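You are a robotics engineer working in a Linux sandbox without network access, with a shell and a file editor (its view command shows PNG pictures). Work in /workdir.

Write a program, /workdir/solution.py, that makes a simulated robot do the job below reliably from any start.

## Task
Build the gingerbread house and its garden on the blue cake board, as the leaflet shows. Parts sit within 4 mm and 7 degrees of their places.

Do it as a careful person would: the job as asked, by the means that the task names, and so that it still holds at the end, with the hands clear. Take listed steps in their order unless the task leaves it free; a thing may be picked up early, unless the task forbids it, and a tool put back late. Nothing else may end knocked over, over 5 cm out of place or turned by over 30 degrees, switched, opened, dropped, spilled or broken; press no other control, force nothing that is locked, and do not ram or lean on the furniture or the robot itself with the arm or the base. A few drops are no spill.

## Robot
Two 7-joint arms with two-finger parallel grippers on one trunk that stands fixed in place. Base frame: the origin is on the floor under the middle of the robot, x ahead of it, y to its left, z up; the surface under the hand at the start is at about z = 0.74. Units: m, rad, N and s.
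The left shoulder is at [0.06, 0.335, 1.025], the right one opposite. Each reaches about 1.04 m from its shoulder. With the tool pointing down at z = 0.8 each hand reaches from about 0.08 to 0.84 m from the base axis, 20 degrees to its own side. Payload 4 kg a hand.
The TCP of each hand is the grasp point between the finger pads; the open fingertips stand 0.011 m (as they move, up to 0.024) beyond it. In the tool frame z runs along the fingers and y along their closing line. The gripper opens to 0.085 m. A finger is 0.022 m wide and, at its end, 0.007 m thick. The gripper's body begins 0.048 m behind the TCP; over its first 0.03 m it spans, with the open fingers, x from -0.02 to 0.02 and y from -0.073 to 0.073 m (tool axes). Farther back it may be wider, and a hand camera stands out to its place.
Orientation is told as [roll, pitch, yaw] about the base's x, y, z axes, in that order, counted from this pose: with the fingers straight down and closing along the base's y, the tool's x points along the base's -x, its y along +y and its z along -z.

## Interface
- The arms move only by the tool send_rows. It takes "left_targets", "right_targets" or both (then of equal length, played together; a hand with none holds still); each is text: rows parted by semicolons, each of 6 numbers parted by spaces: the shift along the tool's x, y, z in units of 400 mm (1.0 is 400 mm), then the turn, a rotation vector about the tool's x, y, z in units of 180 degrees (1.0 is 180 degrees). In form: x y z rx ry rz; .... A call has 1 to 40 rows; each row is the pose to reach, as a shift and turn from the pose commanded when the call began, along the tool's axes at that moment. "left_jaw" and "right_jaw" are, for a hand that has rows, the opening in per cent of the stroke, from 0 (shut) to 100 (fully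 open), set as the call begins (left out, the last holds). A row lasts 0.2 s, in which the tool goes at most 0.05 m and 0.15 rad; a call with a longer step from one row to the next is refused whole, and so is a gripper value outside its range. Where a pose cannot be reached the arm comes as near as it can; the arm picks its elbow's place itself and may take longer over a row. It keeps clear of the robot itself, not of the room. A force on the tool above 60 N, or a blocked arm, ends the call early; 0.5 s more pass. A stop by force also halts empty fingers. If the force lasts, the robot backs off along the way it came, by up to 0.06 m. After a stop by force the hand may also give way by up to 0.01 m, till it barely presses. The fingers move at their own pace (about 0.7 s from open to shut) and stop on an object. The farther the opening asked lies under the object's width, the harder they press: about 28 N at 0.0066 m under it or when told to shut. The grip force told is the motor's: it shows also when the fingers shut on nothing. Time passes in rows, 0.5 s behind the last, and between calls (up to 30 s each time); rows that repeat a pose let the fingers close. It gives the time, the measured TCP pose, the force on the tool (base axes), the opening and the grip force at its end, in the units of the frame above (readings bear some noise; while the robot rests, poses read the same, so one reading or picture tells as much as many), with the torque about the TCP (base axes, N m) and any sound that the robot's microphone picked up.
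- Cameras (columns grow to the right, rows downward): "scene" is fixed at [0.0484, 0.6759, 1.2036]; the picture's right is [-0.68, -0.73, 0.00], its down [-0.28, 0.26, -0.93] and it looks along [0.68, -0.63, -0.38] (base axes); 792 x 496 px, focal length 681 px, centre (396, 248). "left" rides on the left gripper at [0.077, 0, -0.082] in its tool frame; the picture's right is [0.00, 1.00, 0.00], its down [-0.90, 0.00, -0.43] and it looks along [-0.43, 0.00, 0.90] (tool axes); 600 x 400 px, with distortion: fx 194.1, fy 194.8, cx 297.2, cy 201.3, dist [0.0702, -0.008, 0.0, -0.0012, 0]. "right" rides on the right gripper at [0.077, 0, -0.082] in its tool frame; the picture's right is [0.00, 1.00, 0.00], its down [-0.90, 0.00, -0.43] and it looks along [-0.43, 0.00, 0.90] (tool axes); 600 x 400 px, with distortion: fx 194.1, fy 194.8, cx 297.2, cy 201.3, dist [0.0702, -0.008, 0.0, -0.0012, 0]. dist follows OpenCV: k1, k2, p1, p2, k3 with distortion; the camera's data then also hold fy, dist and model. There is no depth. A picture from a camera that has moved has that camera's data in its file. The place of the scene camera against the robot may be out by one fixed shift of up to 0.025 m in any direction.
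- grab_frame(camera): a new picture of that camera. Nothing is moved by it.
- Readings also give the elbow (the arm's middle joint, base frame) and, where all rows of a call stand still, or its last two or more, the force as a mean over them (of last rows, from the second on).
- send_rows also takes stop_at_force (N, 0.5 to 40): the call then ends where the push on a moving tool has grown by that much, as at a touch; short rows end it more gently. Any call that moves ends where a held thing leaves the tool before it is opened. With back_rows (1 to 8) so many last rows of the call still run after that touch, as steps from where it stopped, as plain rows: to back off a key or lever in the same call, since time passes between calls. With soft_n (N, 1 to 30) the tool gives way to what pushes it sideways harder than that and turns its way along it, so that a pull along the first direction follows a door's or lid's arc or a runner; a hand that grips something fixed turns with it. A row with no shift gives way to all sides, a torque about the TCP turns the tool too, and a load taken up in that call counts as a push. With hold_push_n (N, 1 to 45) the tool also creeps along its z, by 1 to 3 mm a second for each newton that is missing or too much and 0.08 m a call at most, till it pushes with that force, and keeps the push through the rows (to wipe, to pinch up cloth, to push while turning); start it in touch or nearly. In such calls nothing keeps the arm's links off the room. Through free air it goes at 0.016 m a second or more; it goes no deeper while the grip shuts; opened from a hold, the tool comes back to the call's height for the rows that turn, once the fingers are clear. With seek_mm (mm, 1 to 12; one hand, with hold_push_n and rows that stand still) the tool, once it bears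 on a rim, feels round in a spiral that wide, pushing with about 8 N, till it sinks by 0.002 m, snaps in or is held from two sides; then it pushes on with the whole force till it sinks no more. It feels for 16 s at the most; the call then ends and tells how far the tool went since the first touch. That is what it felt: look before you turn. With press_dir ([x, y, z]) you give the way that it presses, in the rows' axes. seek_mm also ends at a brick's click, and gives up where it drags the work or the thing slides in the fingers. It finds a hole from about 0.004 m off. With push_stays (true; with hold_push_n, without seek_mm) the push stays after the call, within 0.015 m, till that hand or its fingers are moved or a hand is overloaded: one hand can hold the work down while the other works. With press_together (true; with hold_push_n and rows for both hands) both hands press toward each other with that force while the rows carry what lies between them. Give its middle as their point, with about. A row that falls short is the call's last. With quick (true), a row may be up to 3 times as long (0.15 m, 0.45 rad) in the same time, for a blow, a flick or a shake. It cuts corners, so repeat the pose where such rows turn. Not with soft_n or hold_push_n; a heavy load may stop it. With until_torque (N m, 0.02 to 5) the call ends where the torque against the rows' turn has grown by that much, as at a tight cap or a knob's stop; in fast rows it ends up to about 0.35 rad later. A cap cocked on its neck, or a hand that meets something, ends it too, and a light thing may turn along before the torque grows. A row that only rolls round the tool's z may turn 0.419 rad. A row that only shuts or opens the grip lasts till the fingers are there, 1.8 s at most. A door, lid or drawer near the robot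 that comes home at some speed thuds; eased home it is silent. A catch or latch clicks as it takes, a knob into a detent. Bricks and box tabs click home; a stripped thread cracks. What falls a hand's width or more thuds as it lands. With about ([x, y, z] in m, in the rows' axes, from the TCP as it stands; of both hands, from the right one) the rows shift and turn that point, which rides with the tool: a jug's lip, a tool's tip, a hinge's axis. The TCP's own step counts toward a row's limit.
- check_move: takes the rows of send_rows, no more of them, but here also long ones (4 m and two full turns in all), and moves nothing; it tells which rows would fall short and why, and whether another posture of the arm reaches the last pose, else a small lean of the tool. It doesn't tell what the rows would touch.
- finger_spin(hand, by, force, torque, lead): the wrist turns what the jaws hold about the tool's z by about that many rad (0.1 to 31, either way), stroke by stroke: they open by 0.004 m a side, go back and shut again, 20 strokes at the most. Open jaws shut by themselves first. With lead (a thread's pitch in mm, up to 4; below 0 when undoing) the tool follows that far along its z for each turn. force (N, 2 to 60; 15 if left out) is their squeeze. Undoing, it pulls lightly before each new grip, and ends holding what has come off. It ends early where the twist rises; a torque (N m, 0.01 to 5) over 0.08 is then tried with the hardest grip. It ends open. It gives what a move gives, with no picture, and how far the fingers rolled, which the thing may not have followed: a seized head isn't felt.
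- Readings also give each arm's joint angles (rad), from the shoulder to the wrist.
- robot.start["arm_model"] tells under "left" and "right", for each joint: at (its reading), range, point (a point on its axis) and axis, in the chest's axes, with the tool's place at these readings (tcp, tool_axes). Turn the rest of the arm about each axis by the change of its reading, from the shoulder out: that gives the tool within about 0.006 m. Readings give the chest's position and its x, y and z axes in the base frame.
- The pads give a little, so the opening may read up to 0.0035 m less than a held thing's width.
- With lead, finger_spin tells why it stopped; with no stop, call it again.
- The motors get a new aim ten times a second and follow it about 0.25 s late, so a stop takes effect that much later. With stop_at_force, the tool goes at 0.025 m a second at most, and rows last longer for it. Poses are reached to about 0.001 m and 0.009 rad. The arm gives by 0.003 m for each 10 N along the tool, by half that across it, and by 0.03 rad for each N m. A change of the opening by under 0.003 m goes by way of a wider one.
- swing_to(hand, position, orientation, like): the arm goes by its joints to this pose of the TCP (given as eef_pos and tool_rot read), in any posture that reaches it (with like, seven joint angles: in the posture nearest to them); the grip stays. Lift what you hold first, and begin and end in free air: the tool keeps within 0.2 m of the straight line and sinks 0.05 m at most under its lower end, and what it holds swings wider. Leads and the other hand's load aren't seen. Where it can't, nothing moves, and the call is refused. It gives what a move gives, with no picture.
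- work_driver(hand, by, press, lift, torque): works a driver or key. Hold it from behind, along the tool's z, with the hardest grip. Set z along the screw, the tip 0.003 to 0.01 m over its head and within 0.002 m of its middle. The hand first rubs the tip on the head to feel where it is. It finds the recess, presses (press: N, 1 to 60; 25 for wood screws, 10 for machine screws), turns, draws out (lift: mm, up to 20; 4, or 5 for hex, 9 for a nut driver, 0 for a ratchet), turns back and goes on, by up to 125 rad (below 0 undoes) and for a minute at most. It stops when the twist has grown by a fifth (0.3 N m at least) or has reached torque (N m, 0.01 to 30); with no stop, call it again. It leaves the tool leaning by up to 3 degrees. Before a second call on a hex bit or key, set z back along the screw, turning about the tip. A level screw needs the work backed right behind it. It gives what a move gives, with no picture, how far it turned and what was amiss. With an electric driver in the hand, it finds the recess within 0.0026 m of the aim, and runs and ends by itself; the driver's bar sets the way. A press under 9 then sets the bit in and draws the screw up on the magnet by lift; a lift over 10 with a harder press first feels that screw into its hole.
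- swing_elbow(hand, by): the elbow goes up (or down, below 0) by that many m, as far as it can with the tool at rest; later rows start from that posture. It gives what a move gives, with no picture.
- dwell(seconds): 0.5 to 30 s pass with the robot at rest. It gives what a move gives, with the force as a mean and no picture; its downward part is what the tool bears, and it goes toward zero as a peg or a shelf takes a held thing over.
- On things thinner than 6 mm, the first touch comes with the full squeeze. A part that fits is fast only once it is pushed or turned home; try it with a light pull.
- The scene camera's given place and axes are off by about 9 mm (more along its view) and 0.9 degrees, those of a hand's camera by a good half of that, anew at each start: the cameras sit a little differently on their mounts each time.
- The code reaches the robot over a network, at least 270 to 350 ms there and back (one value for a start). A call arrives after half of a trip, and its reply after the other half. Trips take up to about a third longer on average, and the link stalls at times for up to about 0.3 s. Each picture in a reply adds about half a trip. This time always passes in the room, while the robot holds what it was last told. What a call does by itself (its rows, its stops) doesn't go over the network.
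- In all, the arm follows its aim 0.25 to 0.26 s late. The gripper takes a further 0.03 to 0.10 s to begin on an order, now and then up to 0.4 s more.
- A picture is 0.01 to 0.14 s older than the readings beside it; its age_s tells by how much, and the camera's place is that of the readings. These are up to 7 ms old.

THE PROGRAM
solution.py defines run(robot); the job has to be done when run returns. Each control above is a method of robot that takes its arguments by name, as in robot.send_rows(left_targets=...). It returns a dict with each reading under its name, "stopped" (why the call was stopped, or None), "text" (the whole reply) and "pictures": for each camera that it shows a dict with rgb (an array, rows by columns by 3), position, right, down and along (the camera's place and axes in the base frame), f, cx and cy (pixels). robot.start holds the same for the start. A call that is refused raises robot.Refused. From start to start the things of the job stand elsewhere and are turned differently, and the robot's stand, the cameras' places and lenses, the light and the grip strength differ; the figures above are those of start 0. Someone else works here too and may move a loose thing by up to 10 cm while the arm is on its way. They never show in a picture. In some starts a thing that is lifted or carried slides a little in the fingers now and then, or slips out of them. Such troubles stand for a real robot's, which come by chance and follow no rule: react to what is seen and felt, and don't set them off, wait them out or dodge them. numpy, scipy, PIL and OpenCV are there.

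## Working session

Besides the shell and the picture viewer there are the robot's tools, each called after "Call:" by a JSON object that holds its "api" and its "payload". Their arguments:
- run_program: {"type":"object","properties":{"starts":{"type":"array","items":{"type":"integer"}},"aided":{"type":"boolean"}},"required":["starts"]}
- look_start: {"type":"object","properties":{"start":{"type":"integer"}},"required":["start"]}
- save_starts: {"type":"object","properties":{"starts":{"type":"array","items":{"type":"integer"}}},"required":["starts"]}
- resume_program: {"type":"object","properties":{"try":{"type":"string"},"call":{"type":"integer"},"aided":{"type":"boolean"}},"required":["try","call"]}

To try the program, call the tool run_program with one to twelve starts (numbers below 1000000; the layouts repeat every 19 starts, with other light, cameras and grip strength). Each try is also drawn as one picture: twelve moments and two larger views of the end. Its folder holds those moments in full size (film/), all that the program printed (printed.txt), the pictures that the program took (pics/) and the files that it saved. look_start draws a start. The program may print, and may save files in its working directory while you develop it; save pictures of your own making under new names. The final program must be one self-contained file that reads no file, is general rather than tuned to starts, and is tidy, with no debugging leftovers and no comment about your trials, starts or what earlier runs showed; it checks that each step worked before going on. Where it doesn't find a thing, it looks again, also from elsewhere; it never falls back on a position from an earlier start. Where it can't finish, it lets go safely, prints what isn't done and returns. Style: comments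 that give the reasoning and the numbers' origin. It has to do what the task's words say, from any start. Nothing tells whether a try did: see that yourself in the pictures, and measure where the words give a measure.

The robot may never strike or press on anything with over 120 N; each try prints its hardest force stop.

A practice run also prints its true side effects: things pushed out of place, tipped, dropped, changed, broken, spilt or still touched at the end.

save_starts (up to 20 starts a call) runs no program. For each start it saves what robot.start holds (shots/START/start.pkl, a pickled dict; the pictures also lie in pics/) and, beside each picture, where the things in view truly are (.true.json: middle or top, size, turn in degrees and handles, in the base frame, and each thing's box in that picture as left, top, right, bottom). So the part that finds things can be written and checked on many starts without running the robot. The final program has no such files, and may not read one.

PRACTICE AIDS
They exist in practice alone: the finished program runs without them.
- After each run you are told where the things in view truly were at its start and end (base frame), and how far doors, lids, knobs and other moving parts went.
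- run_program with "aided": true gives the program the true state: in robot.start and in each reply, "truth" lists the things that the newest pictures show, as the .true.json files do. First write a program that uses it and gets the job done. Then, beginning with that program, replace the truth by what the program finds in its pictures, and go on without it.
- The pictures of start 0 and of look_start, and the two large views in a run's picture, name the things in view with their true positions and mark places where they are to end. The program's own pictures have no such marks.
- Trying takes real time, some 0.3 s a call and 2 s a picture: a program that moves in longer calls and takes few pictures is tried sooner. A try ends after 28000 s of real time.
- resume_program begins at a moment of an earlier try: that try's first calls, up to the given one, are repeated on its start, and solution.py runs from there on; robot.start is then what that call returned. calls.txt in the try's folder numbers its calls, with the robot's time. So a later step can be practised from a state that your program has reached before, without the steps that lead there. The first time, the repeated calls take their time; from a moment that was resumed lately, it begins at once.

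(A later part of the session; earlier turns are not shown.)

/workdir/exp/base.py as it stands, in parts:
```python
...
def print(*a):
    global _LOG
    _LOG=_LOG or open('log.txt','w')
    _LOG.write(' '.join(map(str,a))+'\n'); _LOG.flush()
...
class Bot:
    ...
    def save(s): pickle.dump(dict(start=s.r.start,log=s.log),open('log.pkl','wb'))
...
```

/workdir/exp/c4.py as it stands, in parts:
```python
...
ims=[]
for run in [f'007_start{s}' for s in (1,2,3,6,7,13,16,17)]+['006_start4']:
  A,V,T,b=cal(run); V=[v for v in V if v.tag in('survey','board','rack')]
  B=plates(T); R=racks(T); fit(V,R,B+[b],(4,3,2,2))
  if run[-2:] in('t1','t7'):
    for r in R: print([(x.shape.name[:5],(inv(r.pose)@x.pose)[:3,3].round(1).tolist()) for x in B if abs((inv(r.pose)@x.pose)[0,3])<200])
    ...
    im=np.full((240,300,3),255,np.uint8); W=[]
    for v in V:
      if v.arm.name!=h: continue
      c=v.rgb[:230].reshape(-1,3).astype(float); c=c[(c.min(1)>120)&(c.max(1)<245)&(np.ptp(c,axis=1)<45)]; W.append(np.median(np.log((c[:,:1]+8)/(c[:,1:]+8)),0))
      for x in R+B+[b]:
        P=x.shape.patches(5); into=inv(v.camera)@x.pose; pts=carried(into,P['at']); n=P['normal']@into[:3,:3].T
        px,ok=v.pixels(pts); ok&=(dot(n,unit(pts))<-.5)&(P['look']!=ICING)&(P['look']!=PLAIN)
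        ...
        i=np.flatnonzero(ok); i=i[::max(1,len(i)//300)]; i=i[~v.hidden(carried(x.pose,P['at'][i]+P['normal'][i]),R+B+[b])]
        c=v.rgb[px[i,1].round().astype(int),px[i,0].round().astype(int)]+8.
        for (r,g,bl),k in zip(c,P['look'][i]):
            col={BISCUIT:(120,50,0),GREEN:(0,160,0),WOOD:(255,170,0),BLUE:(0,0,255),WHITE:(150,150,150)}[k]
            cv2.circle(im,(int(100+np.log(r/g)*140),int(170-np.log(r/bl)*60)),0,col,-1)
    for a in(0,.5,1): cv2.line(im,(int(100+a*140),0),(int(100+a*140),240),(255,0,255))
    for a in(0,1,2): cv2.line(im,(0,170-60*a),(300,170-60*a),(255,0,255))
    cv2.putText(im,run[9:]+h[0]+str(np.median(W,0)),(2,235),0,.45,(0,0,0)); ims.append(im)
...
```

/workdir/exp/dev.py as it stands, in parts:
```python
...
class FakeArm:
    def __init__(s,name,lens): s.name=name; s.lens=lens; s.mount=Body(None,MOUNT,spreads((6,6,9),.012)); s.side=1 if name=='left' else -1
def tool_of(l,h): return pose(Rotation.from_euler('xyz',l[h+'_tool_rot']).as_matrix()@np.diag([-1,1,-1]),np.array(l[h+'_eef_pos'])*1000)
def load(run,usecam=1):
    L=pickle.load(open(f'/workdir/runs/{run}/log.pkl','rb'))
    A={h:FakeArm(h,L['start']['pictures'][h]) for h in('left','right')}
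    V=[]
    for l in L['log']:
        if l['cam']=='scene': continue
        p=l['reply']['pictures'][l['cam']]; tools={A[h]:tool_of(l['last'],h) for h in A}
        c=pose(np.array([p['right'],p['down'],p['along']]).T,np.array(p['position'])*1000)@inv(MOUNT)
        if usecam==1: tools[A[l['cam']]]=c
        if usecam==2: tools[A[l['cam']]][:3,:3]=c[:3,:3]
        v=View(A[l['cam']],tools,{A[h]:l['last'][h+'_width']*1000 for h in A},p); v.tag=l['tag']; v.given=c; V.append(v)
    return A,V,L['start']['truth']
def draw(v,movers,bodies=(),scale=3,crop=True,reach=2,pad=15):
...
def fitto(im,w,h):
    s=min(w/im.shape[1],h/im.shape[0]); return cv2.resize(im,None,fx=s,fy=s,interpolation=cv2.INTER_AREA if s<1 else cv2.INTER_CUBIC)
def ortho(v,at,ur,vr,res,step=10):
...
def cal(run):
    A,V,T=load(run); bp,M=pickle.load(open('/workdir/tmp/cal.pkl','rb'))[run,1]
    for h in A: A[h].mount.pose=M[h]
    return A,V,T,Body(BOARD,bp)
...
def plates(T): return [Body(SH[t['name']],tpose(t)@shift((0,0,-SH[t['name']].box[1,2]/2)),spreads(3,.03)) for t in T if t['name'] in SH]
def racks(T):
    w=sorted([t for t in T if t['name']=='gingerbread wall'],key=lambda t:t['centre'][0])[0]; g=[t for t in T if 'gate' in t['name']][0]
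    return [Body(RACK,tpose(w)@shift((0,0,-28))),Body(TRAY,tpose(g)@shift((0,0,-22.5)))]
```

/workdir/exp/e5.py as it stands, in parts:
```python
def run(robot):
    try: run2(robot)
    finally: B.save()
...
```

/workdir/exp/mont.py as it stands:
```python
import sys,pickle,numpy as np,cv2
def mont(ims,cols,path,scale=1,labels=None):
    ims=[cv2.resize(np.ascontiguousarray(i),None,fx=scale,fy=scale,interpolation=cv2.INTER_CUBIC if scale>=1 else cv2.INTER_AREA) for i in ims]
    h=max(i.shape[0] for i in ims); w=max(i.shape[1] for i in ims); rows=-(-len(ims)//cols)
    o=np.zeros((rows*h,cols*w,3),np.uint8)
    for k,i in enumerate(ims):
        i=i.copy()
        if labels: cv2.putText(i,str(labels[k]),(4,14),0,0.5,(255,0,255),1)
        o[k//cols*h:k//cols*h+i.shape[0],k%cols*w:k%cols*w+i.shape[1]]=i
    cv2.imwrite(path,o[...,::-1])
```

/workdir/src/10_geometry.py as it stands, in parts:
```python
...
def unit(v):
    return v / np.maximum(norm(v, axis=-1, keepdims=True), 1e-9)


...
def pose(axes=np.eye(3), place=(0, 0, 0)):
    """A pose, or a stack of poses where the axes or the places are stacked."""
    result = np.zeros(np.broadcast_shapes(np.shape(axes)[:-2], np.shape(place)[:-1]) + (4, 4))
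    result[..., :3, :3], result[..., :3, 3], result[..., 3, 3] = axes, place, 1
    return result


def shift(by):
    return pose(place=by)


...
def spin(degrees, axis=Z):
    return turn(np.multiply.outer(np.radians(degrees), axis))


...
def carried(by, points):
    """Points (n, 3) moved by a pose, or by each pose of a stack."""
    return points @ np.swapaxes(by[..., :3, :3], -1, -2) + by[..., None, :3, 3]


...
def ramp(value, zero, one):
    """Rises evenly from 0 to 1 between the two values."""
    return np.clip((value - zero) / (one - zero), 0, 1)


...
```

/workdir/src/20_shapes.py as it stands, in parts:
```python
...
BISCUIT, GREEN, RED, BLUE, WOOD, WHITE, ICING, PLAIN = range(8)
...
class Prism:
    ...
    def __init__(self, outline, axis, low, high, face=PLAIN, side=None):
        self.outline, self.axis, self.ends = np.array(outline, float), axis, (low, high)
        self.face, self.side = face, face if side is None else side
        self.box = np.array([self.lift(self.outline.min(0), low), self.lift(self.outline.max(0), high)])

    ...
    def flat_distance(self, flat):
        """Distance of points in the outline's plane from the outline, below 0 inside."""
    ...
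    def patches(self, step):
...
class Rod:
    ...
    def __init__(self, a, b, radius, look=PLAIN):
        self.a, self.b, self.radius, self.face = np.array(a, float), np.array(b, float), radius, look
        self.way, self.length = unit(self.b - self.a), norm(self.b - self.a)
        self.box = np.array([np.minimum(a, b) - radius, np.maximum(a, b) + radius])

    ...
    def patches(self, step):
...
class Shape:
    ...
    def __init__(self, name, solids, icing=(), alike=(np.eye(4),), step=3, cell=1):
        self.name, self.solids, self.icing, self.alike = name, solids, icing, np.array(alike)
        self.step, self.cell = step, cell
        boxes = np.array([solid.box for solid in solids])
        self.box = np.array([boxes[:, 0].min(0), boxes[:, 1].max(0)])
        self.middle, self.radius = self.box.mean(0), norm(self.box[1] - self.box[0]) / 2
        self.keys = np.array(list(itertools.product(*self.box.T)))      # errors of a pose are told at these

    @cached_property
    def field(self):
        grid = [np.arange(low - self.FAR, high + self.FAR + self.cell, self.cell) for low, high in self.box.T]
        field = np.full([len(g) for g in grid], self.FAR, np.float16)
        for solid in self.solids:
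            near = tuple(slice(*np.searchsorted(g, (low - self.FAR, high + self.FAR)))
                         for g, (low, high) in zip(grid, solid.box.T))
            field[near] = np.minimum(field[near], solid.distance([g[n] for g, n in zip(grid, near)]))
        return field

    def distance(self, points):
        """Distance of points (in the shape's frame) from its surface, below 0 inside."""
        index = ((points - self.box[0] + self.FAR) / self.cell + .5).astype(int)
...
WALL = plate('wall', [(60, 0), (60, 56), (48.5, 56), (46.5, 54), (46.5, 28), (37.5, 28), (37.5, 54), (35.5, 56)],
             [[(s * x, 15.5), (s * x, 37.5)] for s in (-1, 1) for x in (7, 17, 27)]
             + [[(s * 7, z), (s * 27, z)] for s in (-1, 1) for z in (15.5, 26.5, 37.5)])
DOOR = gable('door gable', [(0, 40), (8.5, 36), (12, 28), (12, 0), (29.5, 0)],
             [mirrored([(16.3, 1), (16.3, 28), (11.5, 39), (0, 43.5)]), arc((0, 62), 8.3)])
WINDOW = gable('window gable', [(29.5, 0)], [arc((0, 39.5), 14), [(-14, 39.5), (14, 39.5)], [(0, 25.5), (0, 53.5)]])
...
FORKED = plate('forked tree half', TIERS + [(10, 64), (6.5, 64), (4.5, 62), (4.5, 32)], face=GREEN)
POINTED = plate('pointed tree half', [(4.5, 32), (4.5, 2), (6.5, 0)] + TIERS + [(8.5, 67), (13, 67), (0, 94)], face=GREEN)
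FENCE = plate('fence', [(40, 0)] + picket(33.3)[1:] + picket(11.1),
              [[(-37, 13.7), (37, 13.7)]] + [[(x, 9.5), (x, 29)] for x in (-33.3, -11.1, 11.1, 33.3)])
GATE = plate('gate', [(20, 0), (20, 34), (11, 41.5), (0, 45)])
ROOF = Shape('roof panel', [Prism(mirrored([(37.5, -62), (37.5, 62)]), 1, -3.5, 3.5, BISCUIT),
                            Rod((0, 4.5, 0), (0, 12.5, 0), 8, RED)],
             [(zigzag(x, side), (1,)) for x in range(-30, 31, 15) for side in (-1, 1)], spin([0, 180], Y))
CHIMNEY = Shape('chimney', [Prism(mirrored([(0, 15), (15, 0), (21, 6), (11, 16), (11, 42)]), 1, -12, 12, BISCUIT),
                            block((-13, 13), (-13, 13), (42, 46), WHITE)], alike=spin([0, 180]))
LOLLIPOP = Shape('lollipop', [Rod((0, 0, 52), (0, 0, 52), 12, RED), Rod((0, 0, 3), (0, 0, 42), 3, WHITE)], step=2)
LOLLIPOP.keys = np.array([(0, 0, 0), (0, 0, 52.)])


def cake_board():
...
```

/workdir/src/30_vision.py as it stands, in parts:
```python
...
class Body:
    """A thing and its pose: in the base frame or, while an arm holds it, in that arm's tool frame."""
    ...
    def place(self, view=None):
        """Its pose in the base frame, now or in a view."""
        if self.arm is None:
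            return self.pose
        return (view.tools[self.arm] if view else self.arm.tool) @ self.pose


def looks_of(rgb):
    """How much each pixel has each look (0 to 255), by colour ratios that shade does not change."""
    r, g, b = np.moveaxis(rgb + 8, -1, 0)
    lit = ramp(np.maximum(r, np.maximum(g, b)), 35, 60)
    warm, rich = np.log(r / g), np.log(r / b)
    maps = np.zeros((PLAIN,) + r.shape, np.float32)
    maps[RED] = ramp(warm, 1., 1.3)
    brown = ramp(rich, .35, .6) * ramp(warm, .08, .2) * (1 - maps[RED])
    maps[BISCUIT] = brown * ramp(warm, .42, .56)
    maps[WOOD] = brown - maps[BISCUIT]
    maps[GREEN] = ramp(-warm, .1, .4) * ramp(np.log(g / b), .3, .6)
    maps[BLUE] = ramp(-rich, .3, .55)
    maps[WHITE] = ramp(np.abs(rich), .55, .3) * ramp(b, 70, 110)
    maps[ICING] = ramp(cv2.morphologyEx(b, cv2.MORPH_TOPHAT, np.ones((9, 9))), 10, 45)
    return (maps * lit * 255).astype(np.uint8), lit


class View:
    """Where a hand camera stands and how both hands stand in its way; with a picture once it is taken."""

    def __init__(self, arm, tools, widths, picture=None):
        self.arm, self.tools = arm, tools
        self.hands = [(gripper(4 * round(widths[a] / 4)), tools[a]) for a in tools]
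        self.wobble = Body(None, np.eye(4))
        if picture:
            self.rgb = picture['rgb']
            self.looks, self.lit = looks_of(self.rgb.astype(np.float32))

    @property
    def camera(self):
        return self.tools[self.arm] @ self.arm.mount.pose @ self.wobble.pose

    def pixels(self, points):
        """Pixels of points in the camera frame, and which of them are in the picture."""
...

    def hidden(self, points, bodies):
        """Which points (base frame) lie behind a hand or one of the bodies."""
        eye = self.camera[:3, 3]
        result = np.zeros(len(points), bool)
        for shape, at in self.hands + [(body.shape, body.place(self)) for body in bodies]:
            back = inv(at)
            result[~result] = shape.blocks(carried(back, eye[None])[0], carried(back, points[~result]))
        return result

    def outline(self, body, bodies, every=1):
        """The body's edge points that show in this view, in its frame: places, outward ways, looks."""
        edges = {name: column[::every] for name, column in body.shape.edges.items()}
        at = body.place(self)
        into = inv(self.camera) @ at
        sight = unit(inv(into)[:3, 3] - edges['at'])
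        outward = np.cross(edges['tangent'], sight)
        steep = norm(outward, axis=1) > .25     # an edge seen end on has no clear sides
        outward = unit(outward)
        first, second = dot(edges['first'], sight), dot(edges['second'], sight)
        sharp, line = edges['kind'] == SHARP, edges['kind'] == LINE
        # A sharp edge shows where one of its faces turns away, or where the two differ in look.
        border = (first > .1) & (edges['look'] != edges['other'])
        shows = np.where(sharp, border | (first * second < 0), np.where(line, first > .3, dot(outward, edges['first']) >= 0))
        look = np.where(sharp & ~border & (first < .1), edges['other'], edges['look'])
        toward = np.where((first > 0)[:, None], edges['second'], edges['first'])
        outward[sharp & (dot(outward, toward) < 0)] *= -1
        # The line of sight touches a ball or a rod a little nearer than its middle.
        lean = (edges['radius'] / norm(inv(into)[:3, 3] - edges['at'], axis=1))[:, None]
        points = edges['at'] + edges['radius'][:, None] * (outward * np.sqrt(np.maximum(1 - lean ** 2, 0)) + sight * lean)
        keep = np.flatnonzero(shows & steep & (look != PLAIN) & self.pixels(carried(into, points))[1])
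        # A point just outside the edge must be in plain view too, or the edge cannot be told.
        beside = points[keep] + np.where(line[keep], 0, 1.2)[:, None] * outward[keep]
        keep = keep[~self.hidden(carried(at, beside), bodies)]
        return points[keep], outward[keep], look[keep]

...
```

View /workdir/tmp/a.png

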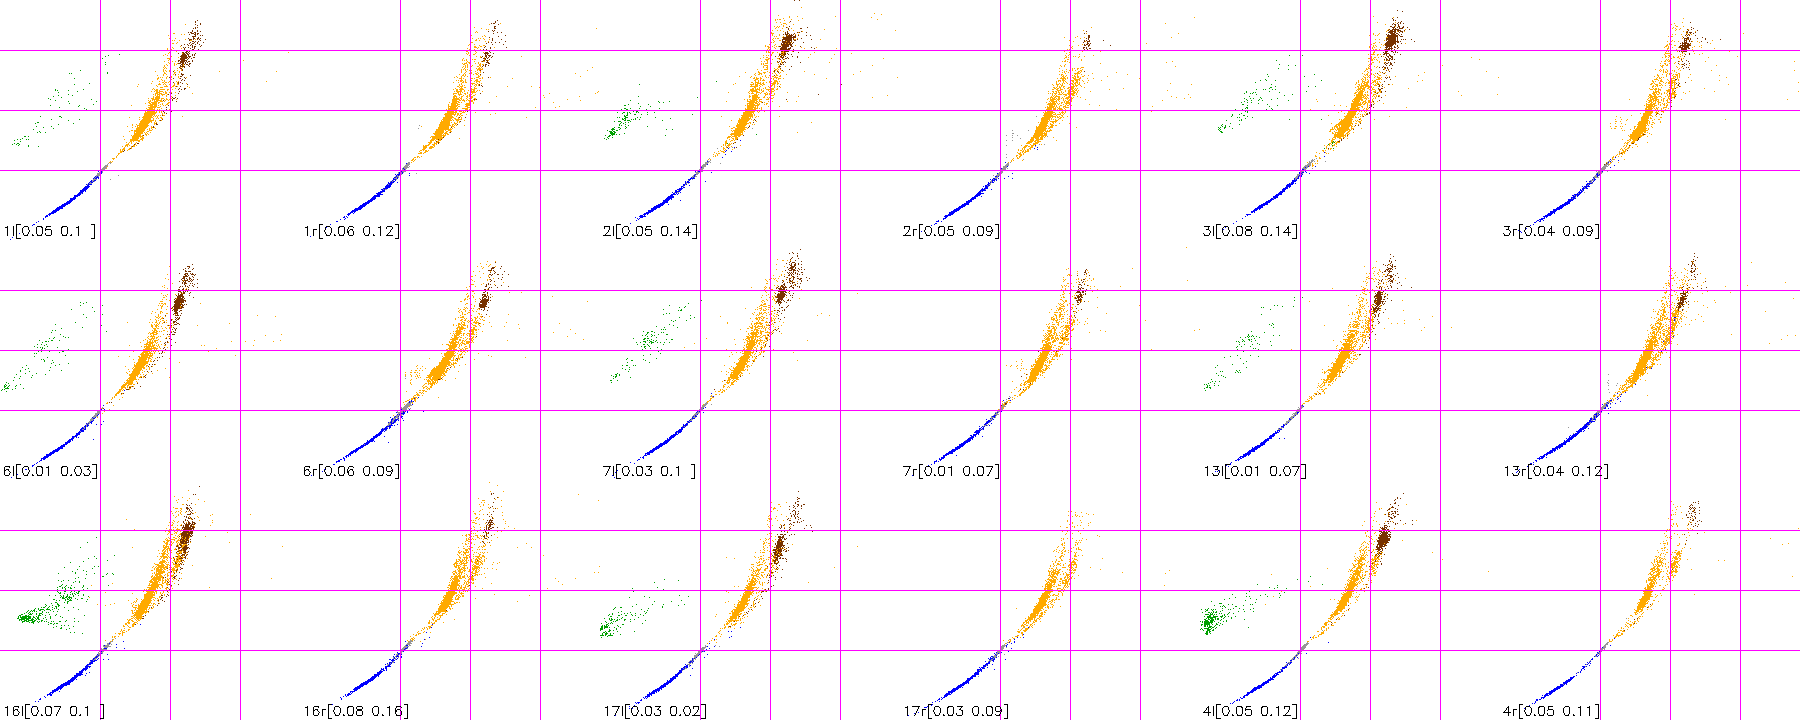

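```bash
cd /workdir/exp && python3 - <<'E'
s=open('c4.py').read()
s=s.replace("c=v.rgb[px[i,1].round().astype(int),px[i,0].round().astype(int)]+8.","c=v.rgb[px[i,1].round().astype(int),px[i,0].round().astype(int)]*np.exp(np.r_[0,Wm])")
s=s.replace("    for v in V:\n      if v.arm.name!=h: continue\n      c=","    for v in V:\n      if v.arm.name!=h: continue\n      c=",1)
s=s.replace("0))\n      for x in R+B","0))\n    Wm=np.median(W,0)\n    for v in V:\n      if v.arm.name!=h: continue\n      for x in R+B")
s=s.replace("(int(100+np.log(r/g)*140),int(170-np.log(r/bl)*60))","(int(np.clip((g-bl)/max(r-bl,1),-1,2)*500-100),int(220-(r-bl)))")
s=s.replace("for a in(0,.5,1): cv2.line(im,(int(100+a*140),0),(int(100+a*140),240),(255,0,255))","for a in(.4,.5,.6): cv2.line(im,(int(a*500-100),0),(int(a*500-100),240),(255,0,255))")
s=s.replace("(0,170-60*a),(300,170-60*a)","(0,220-50*a),(300,220-50*a)").replace("if run[-2:] in('t1','t7')","if 0")
open('c4.py','w').write(s)
E
python3 c4.py
```

```text
(no output)
```

View /workdir/tmp/a.png

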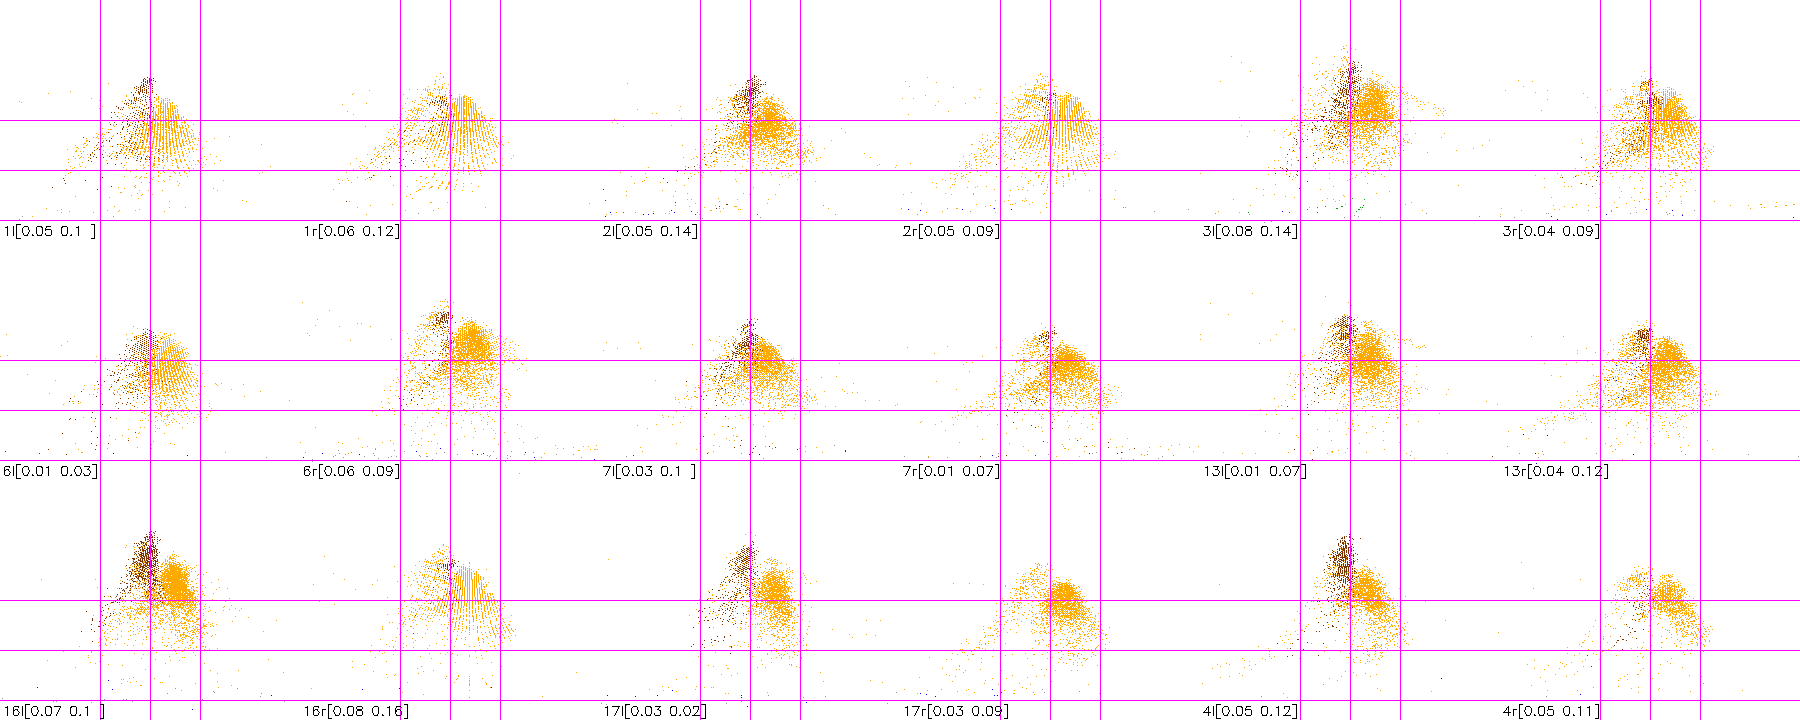

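```bash
cd /workdir/exp && cat > c5.py <<'E'
from dev import *
D=[]
for n,run in enumerate([f'007_start{s}' for s in (1,2,3,6,7,13,16,17)]+['006_start4']):
  A,V,T,b=cal(run); V=[v for v in V if v.tag in('survey','board','rack') and v.arm.name=='left']
  B=plates(T); R=racks(T)[:1]; W=[]
  for v in V:
      c=v.rgb[:230].reshape(-1,3).astype(float); c=c[(c.min(1)>120)&(c.max(1)<245)&(np.ptp(c,axis=1)<45)]; W.append(np.median(c/c[:,:1],0))
  W=np.median(W,0)
  for v in V:
      for x in R+[q for q in B if q.shape in(WALL,DOOR,WINDOW)]:
        P=x.shape.patches(4); into=inv(v.camera)@x.pose; pts=carried(into,P['at']); nn=P['normal']@into[:3,:3].T
        px,ok=v.pixels(pts); ok&=(dot(nn,unit(pts))<-.35)&(P['look']!=ICING)
        if x in B: ok&=(x.shape.solids[0].flat_distance(P['at'][:,[0,2]])<-3)&(P['at'][:,2]>10)
        else: ok&=P['normal'][:,2]>-.1
        i=np.flatnonzero(ok); i=i[::max(1,len(i)//500)]
        for d in np.array([[2,2,0],[-2,-2,0]]) if x in R else [0]: i=i[~v.hidden(carried(x.pose,P['at'][i]+P['normal'][i]+d),R+B+[b])]
        c=v.rgb[px[i,1].round().astype(int),px[i,0].round().astype(int)]/W
        D.append(np.c_[c,P['look'][i]==BISCUIT,np.full(len(i),n)])
D=np.vstack(D); np.save('/workdir/tmp/col.npy',D)
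E
python3 c5.py; cat > c6.py <<'E'
import numpy as np
np.set_printoptions(suppress=True,linewidth=200,precision=2)
D=np.load('/workdir/tmp/col.npy'); r,g,b=(D[:,:3]+8).T; y=D[:,3]; warm,rich=np.log(r/g),np.log(r/b)
for lo in np.arange(.3,2.5,.2):
    m=(rich>lo)&(rich<lo+.2); print('%.1f'%(lo+.1),*[(int((m&(y==k)).sum()),np.percentile(warm[m&(y==k)],[3,10,50,90,97])) if (m&(y==k)).sum()>5 else None for k in(0,1)])
ok=rich>.4
for name,F in dict(a=np.c_[warm,np.exp(-rich)],b=np.c_[warm,np.exp(-rich),rich],c=np.c_[warm,np.exp(-rich),np.log(r)],d=np.c_[warm,np.exp(-rich),rich,np.log(r)]).items():
    F=np.c_[np.clip(F,-9,9),np.ones(len(F))][ok]; t=y[ok]; w=np.zeros(F.shape[1]); s=np.where(t>0,.5/t.mean(),.5/(1-t.mean()))
    for _ in range(25):
        p=1/(1+np.exp(-F@w)); w+=np.linalg.solve(F.T@(F*(s*p*(1-p))[:,None])+1e-3*np.eye(len(w)),F.T@(s*(t-p)))
    e=(F@w>0)!=t; print(name,w/w[0],w[0].round(),e[t>0].mean().round(3),e[t==0].mean().round(3),np.array([[e[(D[ok,4]==n)&(t==k)].mean() for n in range(9)] for k in(1,0)]).ravel())
E
python3 c6.py
```

```text
0.4 (1832, array([0.13, 0.15, 0.2 , 0.23, 0.24])) (2410, array([0.17, 0.19, 0.23, 0.27, 0.28]))
0.6 (10311, array([0.21, 0.22, 0.25, 0.27, 0.28])) (2048, array([0.26, 0.27, 0.31, 0.35, 0.37]))
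0.8 (9052, array([0.25, 0.26, 0.29, 0.31, 0.32])) (1529, array([0.33, 0.35, 0.38, 0.42, 0.44]))
1.0 (2177, array([0.29, 0.31, 0.33, 0.36, 0.38])) (1317, array([0.38, 0.41, 0.44, 0.48, 0.5 ]))
1.2 (1084, array([0.32, 0.33, 0.36, 0.4 , 0.43])) (1238, array([0.43, 0.45, 0.49, 0.52, 0.54]))
1.4 (772, array([0.34, 0.35, 0.39, 0.42, 0.46])) (1649, array([0.46, 0.49, 0.52, 0.55, 0.57]))
1.6 (451, array([0.36, 0.37, 0.42, 0.45, 0.49])) (3584, array([0.5 , 0.51, 0.54, 0.57, 0.59]))
1.8 (242, array([0.4 , 0.42, 0.44, 0.48, 0.52])) (5876, array([0.52, 0.53, 0.55, 0.58, 0.61]))
2.0 (122, array([0.43, 0.44, 0.47, 0.55, 0.65])) (3786, array([0.54, 0.55, 0.57, 0.62, 0.65]))
2.2 (99, array([0.44, 0.46, 0.5 , 0.6 , 0.65])) (2646, array([0.56, 0.57, 0.62, 0.67, 0.69]))
2.4 (59, array([0.47, 0.49, 0.52, 0.57, 0.6 ])) (999, array([0.58, 0.6 , 0.64, 0.67, 0.69]))
a [ 1.    0.57 -0.59] 122.0 0.015 0.012 [0.   0.01 0.   0.01 0.02 0.01 0.04 0.02 0.   0.02 0.01 0.01 0.01 0.02 0.01 0.01 0.01 0.02]
b [ 1.    0.6   0.01 -0.62] 121.0 0.015 0.012 [0.   0.01 0.   0.01 0.02 0.01 0.04 0.02 0.   0.01 0.01 0.01 0.01 0.02 0.01 0.01 0.01 0.02]
c [ 1.    0.57 -0.01 -0.54] 121.0 0.015 0.012 [0.   0.01 0.   0.   0.02 0.01 0.04 0.03 0.   0.02 0.01 0.01 0.01 0.02 0.01 0.01 0.01 0.02]
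d [ 1.    0.61  0.01 -0.01 -0.57] 119.0 0.015 0.012 [0.   0.01 0.   0.   0.01 0.01 0.04 0.03 0.   0.01 0.01 0.01 0.01 0.02 0.01 0.01 0.01 0.02]
```

```bash
cd /workdir/exp && python3 - <<'E'
p='/workdir/src/30_vision.py'; s=open(p).read()
a=s.index("def looks_of"); b=s.index("class View")
s=s[:a]+'''def white_of(rgb):
    """The camera's colour cast, from the bright grey pixels (mostly the table)."""
    pixels = rgb[::4, ::4].reshape(-1, 3).astype(float)
    grey = pixels[(pixels.min(1) > 120) & (pixels.max(1) < 245) & (np.ptp(pixels, axis=1) < 40)]
    return np.median(grey / grey[:, :1], axis=0) if len(grey) > 500 else np.full(3, np.nan)


def looks_of(rgb):
    """How much each pixel has each look (0 to 255), by colour ratios that shade hardly changes."""
    r, g, b = np.moveaxis(rgb + 8, -1, 0)
    warm, rich = np.log(r / g), np.log(r / b)
    maps = np.zeros((PLAIN + 1,) + r.shape, np.float32)
    maps[RED] = ramp(warm - .3 * rich, .35, .6)
    brown = ramp(rich, .25, .5) * ramp(warm, .05, .15) * (1 - maps[RED])
    # Biscuit and wood lie on two near curves; this line between them sorts 98 % of their pixels.
    maps[BISCUIT] = brown * ramp(warm + .57 * b / r, .565, .615)
    maps[WOOD] = brown - maps[BISCUIT]
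    maps[GREEN] = ramp(-warm, 0, .3) * ramp(np.log(g / b), .35, .6)
    maps[BLUE] = ramp(-rich, .35, .6)
    maps[WHITE] = ramp(np.abs(rich), .55, .3) * ramp(b, 70, 110)
    maps[ICING] = ramp(cv2.morphologyEx(b, cv2.MORPH_TOPHAT, np.ones((9, 9))), 10, 45)
    maps[PLAIN] = 1
    return (maps * ramp(np.maximum(r, np.maximum(g, b)), 30, 50) * 255).astype(np.uint8)


'''+s[b:]
s=s.replace('''    def __init__(self, arm, tools, widths, picture=None):
        self.arm, self.tools = arm, tools
''','''    def __init__(self, arm, tools, widths, rgb=None):
        self.arm, self.tools, self.rgb = arm, tools, rgb
''').replace('''        if picture:
            self.rgb = picture['rgb']
            self.looks, self.lit = looks_of(self.rgb.astype(np.float32))
''','''
    @cached_property
    def looks(self):
        return looks_of((self.rgb / np.nanmedian(self.arm.whites, axis=0)).astype(np.float32))
''')
s=s.replace('''    def hidden(self, points, bodies):
        """Which points (base frame) lie behind a hand or one of the bodies."""
''','''    def hidden(self, points, bodies, hands=True):
        """Which points (base frame) lie behind one of the bodies or a hand."""
''').replace("for shape, at in self.hands + [","for shape, at in self.hands * hands + [")
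s=s.replace('''        beside = points[keep] + np.where(line[keep], 0, 1.2)[:, None] * outward[keep]
        keep = keep[~self.hidden(carried(at, beside), bodies)]
''','''        beside = carried(at, points[keep] + np.where(line[keep], 0, 1.5)[:, None] * outward[keep])
        lost = self.hidden(beside, bodies)
        # Nor can biscuit be told against biscuit behind it.
        brown = ~lost & (look[keep] == BISCUIT)
        behind = beside[brown] + 300 * unit(beside[brown] - self.camera[:3, 3])
        lost[brown] = self.hidden(behind, [other for other in bodies if other.shape in PARTS], hands=False)
        keep = keep[~lost]
''')
open(p,'w').write(s)
p='/workdir/src/20_shapes.py'; s=open(p).read()
s=s.replace("LOLLIPOP.keys = np.array([(0, 0, 0), (0, 0, 52.)])\n","LOLLIPOP.keys = np.array([(0, 0, 0), (0, 0, 52.)])\nPARTS = [WALL, DOOR, WINDOW, ROOF, CHIMNEY, FORKED, POINTED, LOLLIPOP, GATE, FENCE]\n")
open(p,'w').write(s)
p='dev.py'; s=open(p).read()
s=s.replace("s.name=name; s.lens=lens;","s.name=name; s.lens=lens; s.whites=[];").replace("for h in A},p); v.tag","for h in A},p['rgb']); v.arm.whites.append(white_of(v.rgb)); v.tag")
open(p,'w').write(s)
E
cat > c7.py <<'E'
from dev import *
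A,V,T,b=cal('007_start1')
ims=[ortho(V[i],shift((520,-405,764)),(-45,45),(-45,45),.2,5) for i in (22,23,24,26)]
A,V,T,b=cal('006_start4')
ims+=[ortho(V[i],shift((394,-531,763))@spin(-74)@spin(90,X)@shift((0,0,0)),(-45,45),(-30,60),.2,5) for i in (22,)]
def cls(v):
    L=v.looks.astype(float)/255; cols=np.array([(130,60,0),(0,200,0),(255,0,0),(0,0,255),(255,220,100),(255,255,255)])
    return np.einsum('khw,kc->hwc',L[:6],cols).clip(0,255).astype(np.uint8)
mont(ims,3,'/workdir/tmp/a.png')
A2,V2,T,b=cal('007_start7')
mont([cls(v)[:300] for v in (V[8],V[9],V[11],V2[13],V2[14],V2[3])],3,'/workdir/tmp/b.png')
E
python3 c7.py
```

```text
(no output)
```

View /workdir/tmp/a.png

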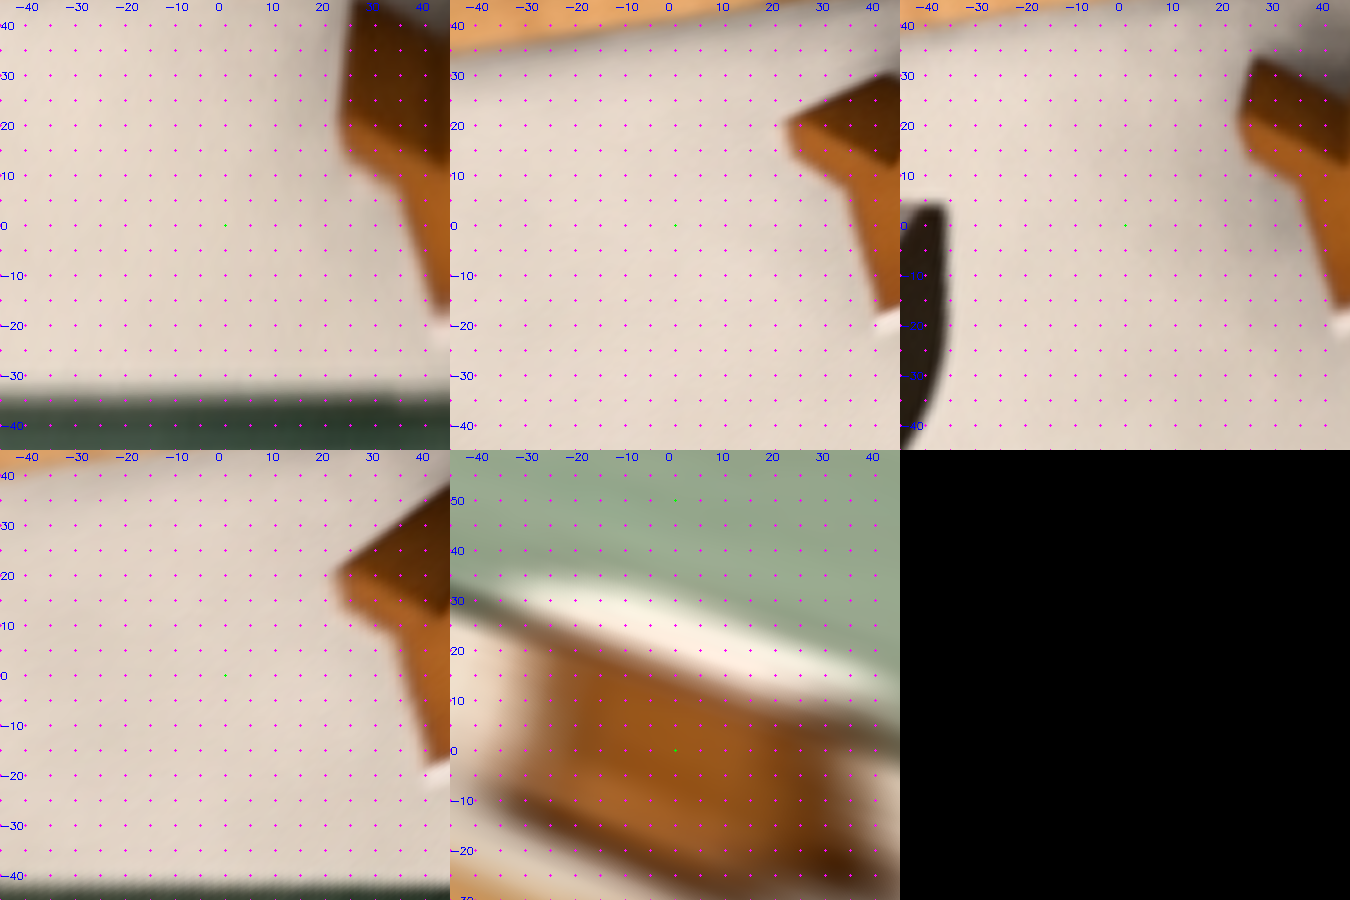

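View /workdir/tmp/b.png

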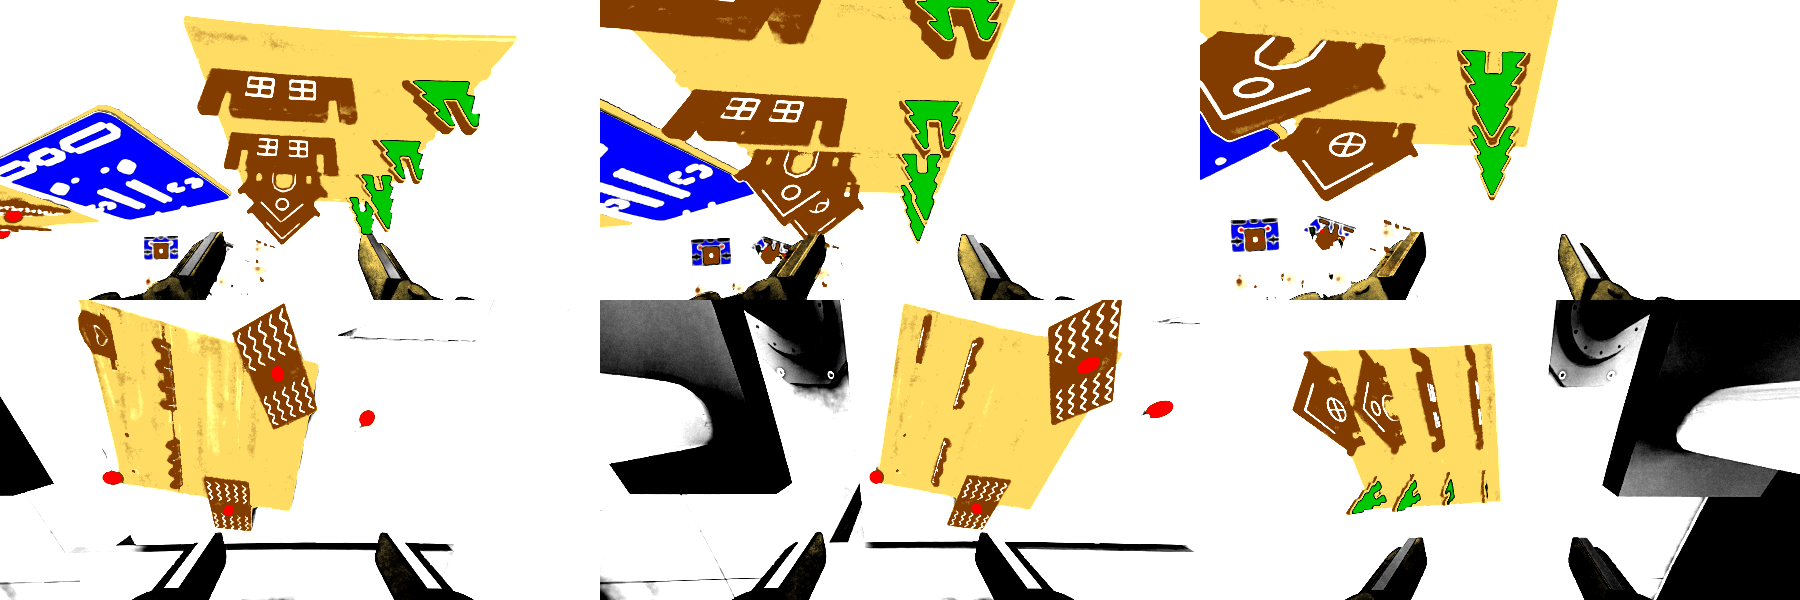

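```bash
cd /workdir/exp && cat > c7.py <<'E'
from dev import *
A,V,T,b=cal('007_start1')
ims=[ortho(V[i],shift((567,-401,764))@spin(194)@shift((0,-24,0)),(-35,35),(-10,60),.15,5) for i in (23,24)]
A,V,T,b=cal('006_start4'); B=plates(T); R=racks(T); W=V[8:12]
r=fit(W,[x for x in B if x.pose[1,3]>0],R+B,(4,3,2,2)); print(np.array(r).T)
f=sorted([x for x in B if x.shape==FORKED],key=lambda x:x.pose[0,3]); p=sorted([x for x in B if x.shape==POINTED],key=lambda x:x.pose[0,3])
for x,v in((f[1],V[9]),(p[0],V[11])):
    im=ortho(v,x.pose@shift((0,-3.5,0))@spin(90,X),(-35,35),(-3,97),.2,5)
    cv2.polylines(im,[np.round((x.shape.solids[0].outline*(1,-1)+(35,97))/.2).astype(int)],1,(255,255,0),1); ims.append(im)
A,V,T,b=cal('006_start13')
for v in V[11:15]:
  g=Body(GATE,V[9].tools[A['right']].copy()); g.pose=inv(V[9].tools[A['right']])@[x for x in plates(T) if x.shape==GATE][0].pose; g.arm=A['right']
r=fit(V[11:15],[g],[],(6,4,3,2,2)); print(r)
v=V[11]; s=np.sign((inv(g.place(v))@v.camera)[1,3])
im=ortho(v,g.place(v)@shift((0,3.5*s,0))@spin(90,X),(-30,30),(-5,50),.125,5); cv2.polylines(im,[np.round((GATE.solids[0].outline*(1,-1)+(30,50))/.125).astype(int)],1,(255,255,0),1); ims.append(im)
g=Body(ROOF,inv(V[23].tools[A['right']])@shift((678,-125,761.5))@spin(-88)@spin(90,X)); g.arm=A['right']
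print(fit(V[23:29],[g],[],(6,4,3,2,2)), V[23].tools[A['right']]@g.pose)
ims.append(fitto(draw(V[22],[Body(ROOF,V[23].tools[A['right']]@g.pose)],scale=4),480,500))
mont(ims,3,'/workdir/tmp/a.png')
E
python3 c7.py
```

```text
[[746.   597.   248.   230.   580.   359.   261.   501.  ]
 [  0.71   0.86   0.85   0.52   0.46   0.83   0.53   0.42]]
[(np.float64(180.0), np.float64(0.95))]
[(np.float64(1233.0), np.float64(0.83779399837794))] [[   0.03    0.01   -1.    677.07]
 [  -1.     -0.     -0.03 -125.79]
 [  -0.      1.      0.01  761.36]
 [   0.      0.      0.      1.  ]]
```

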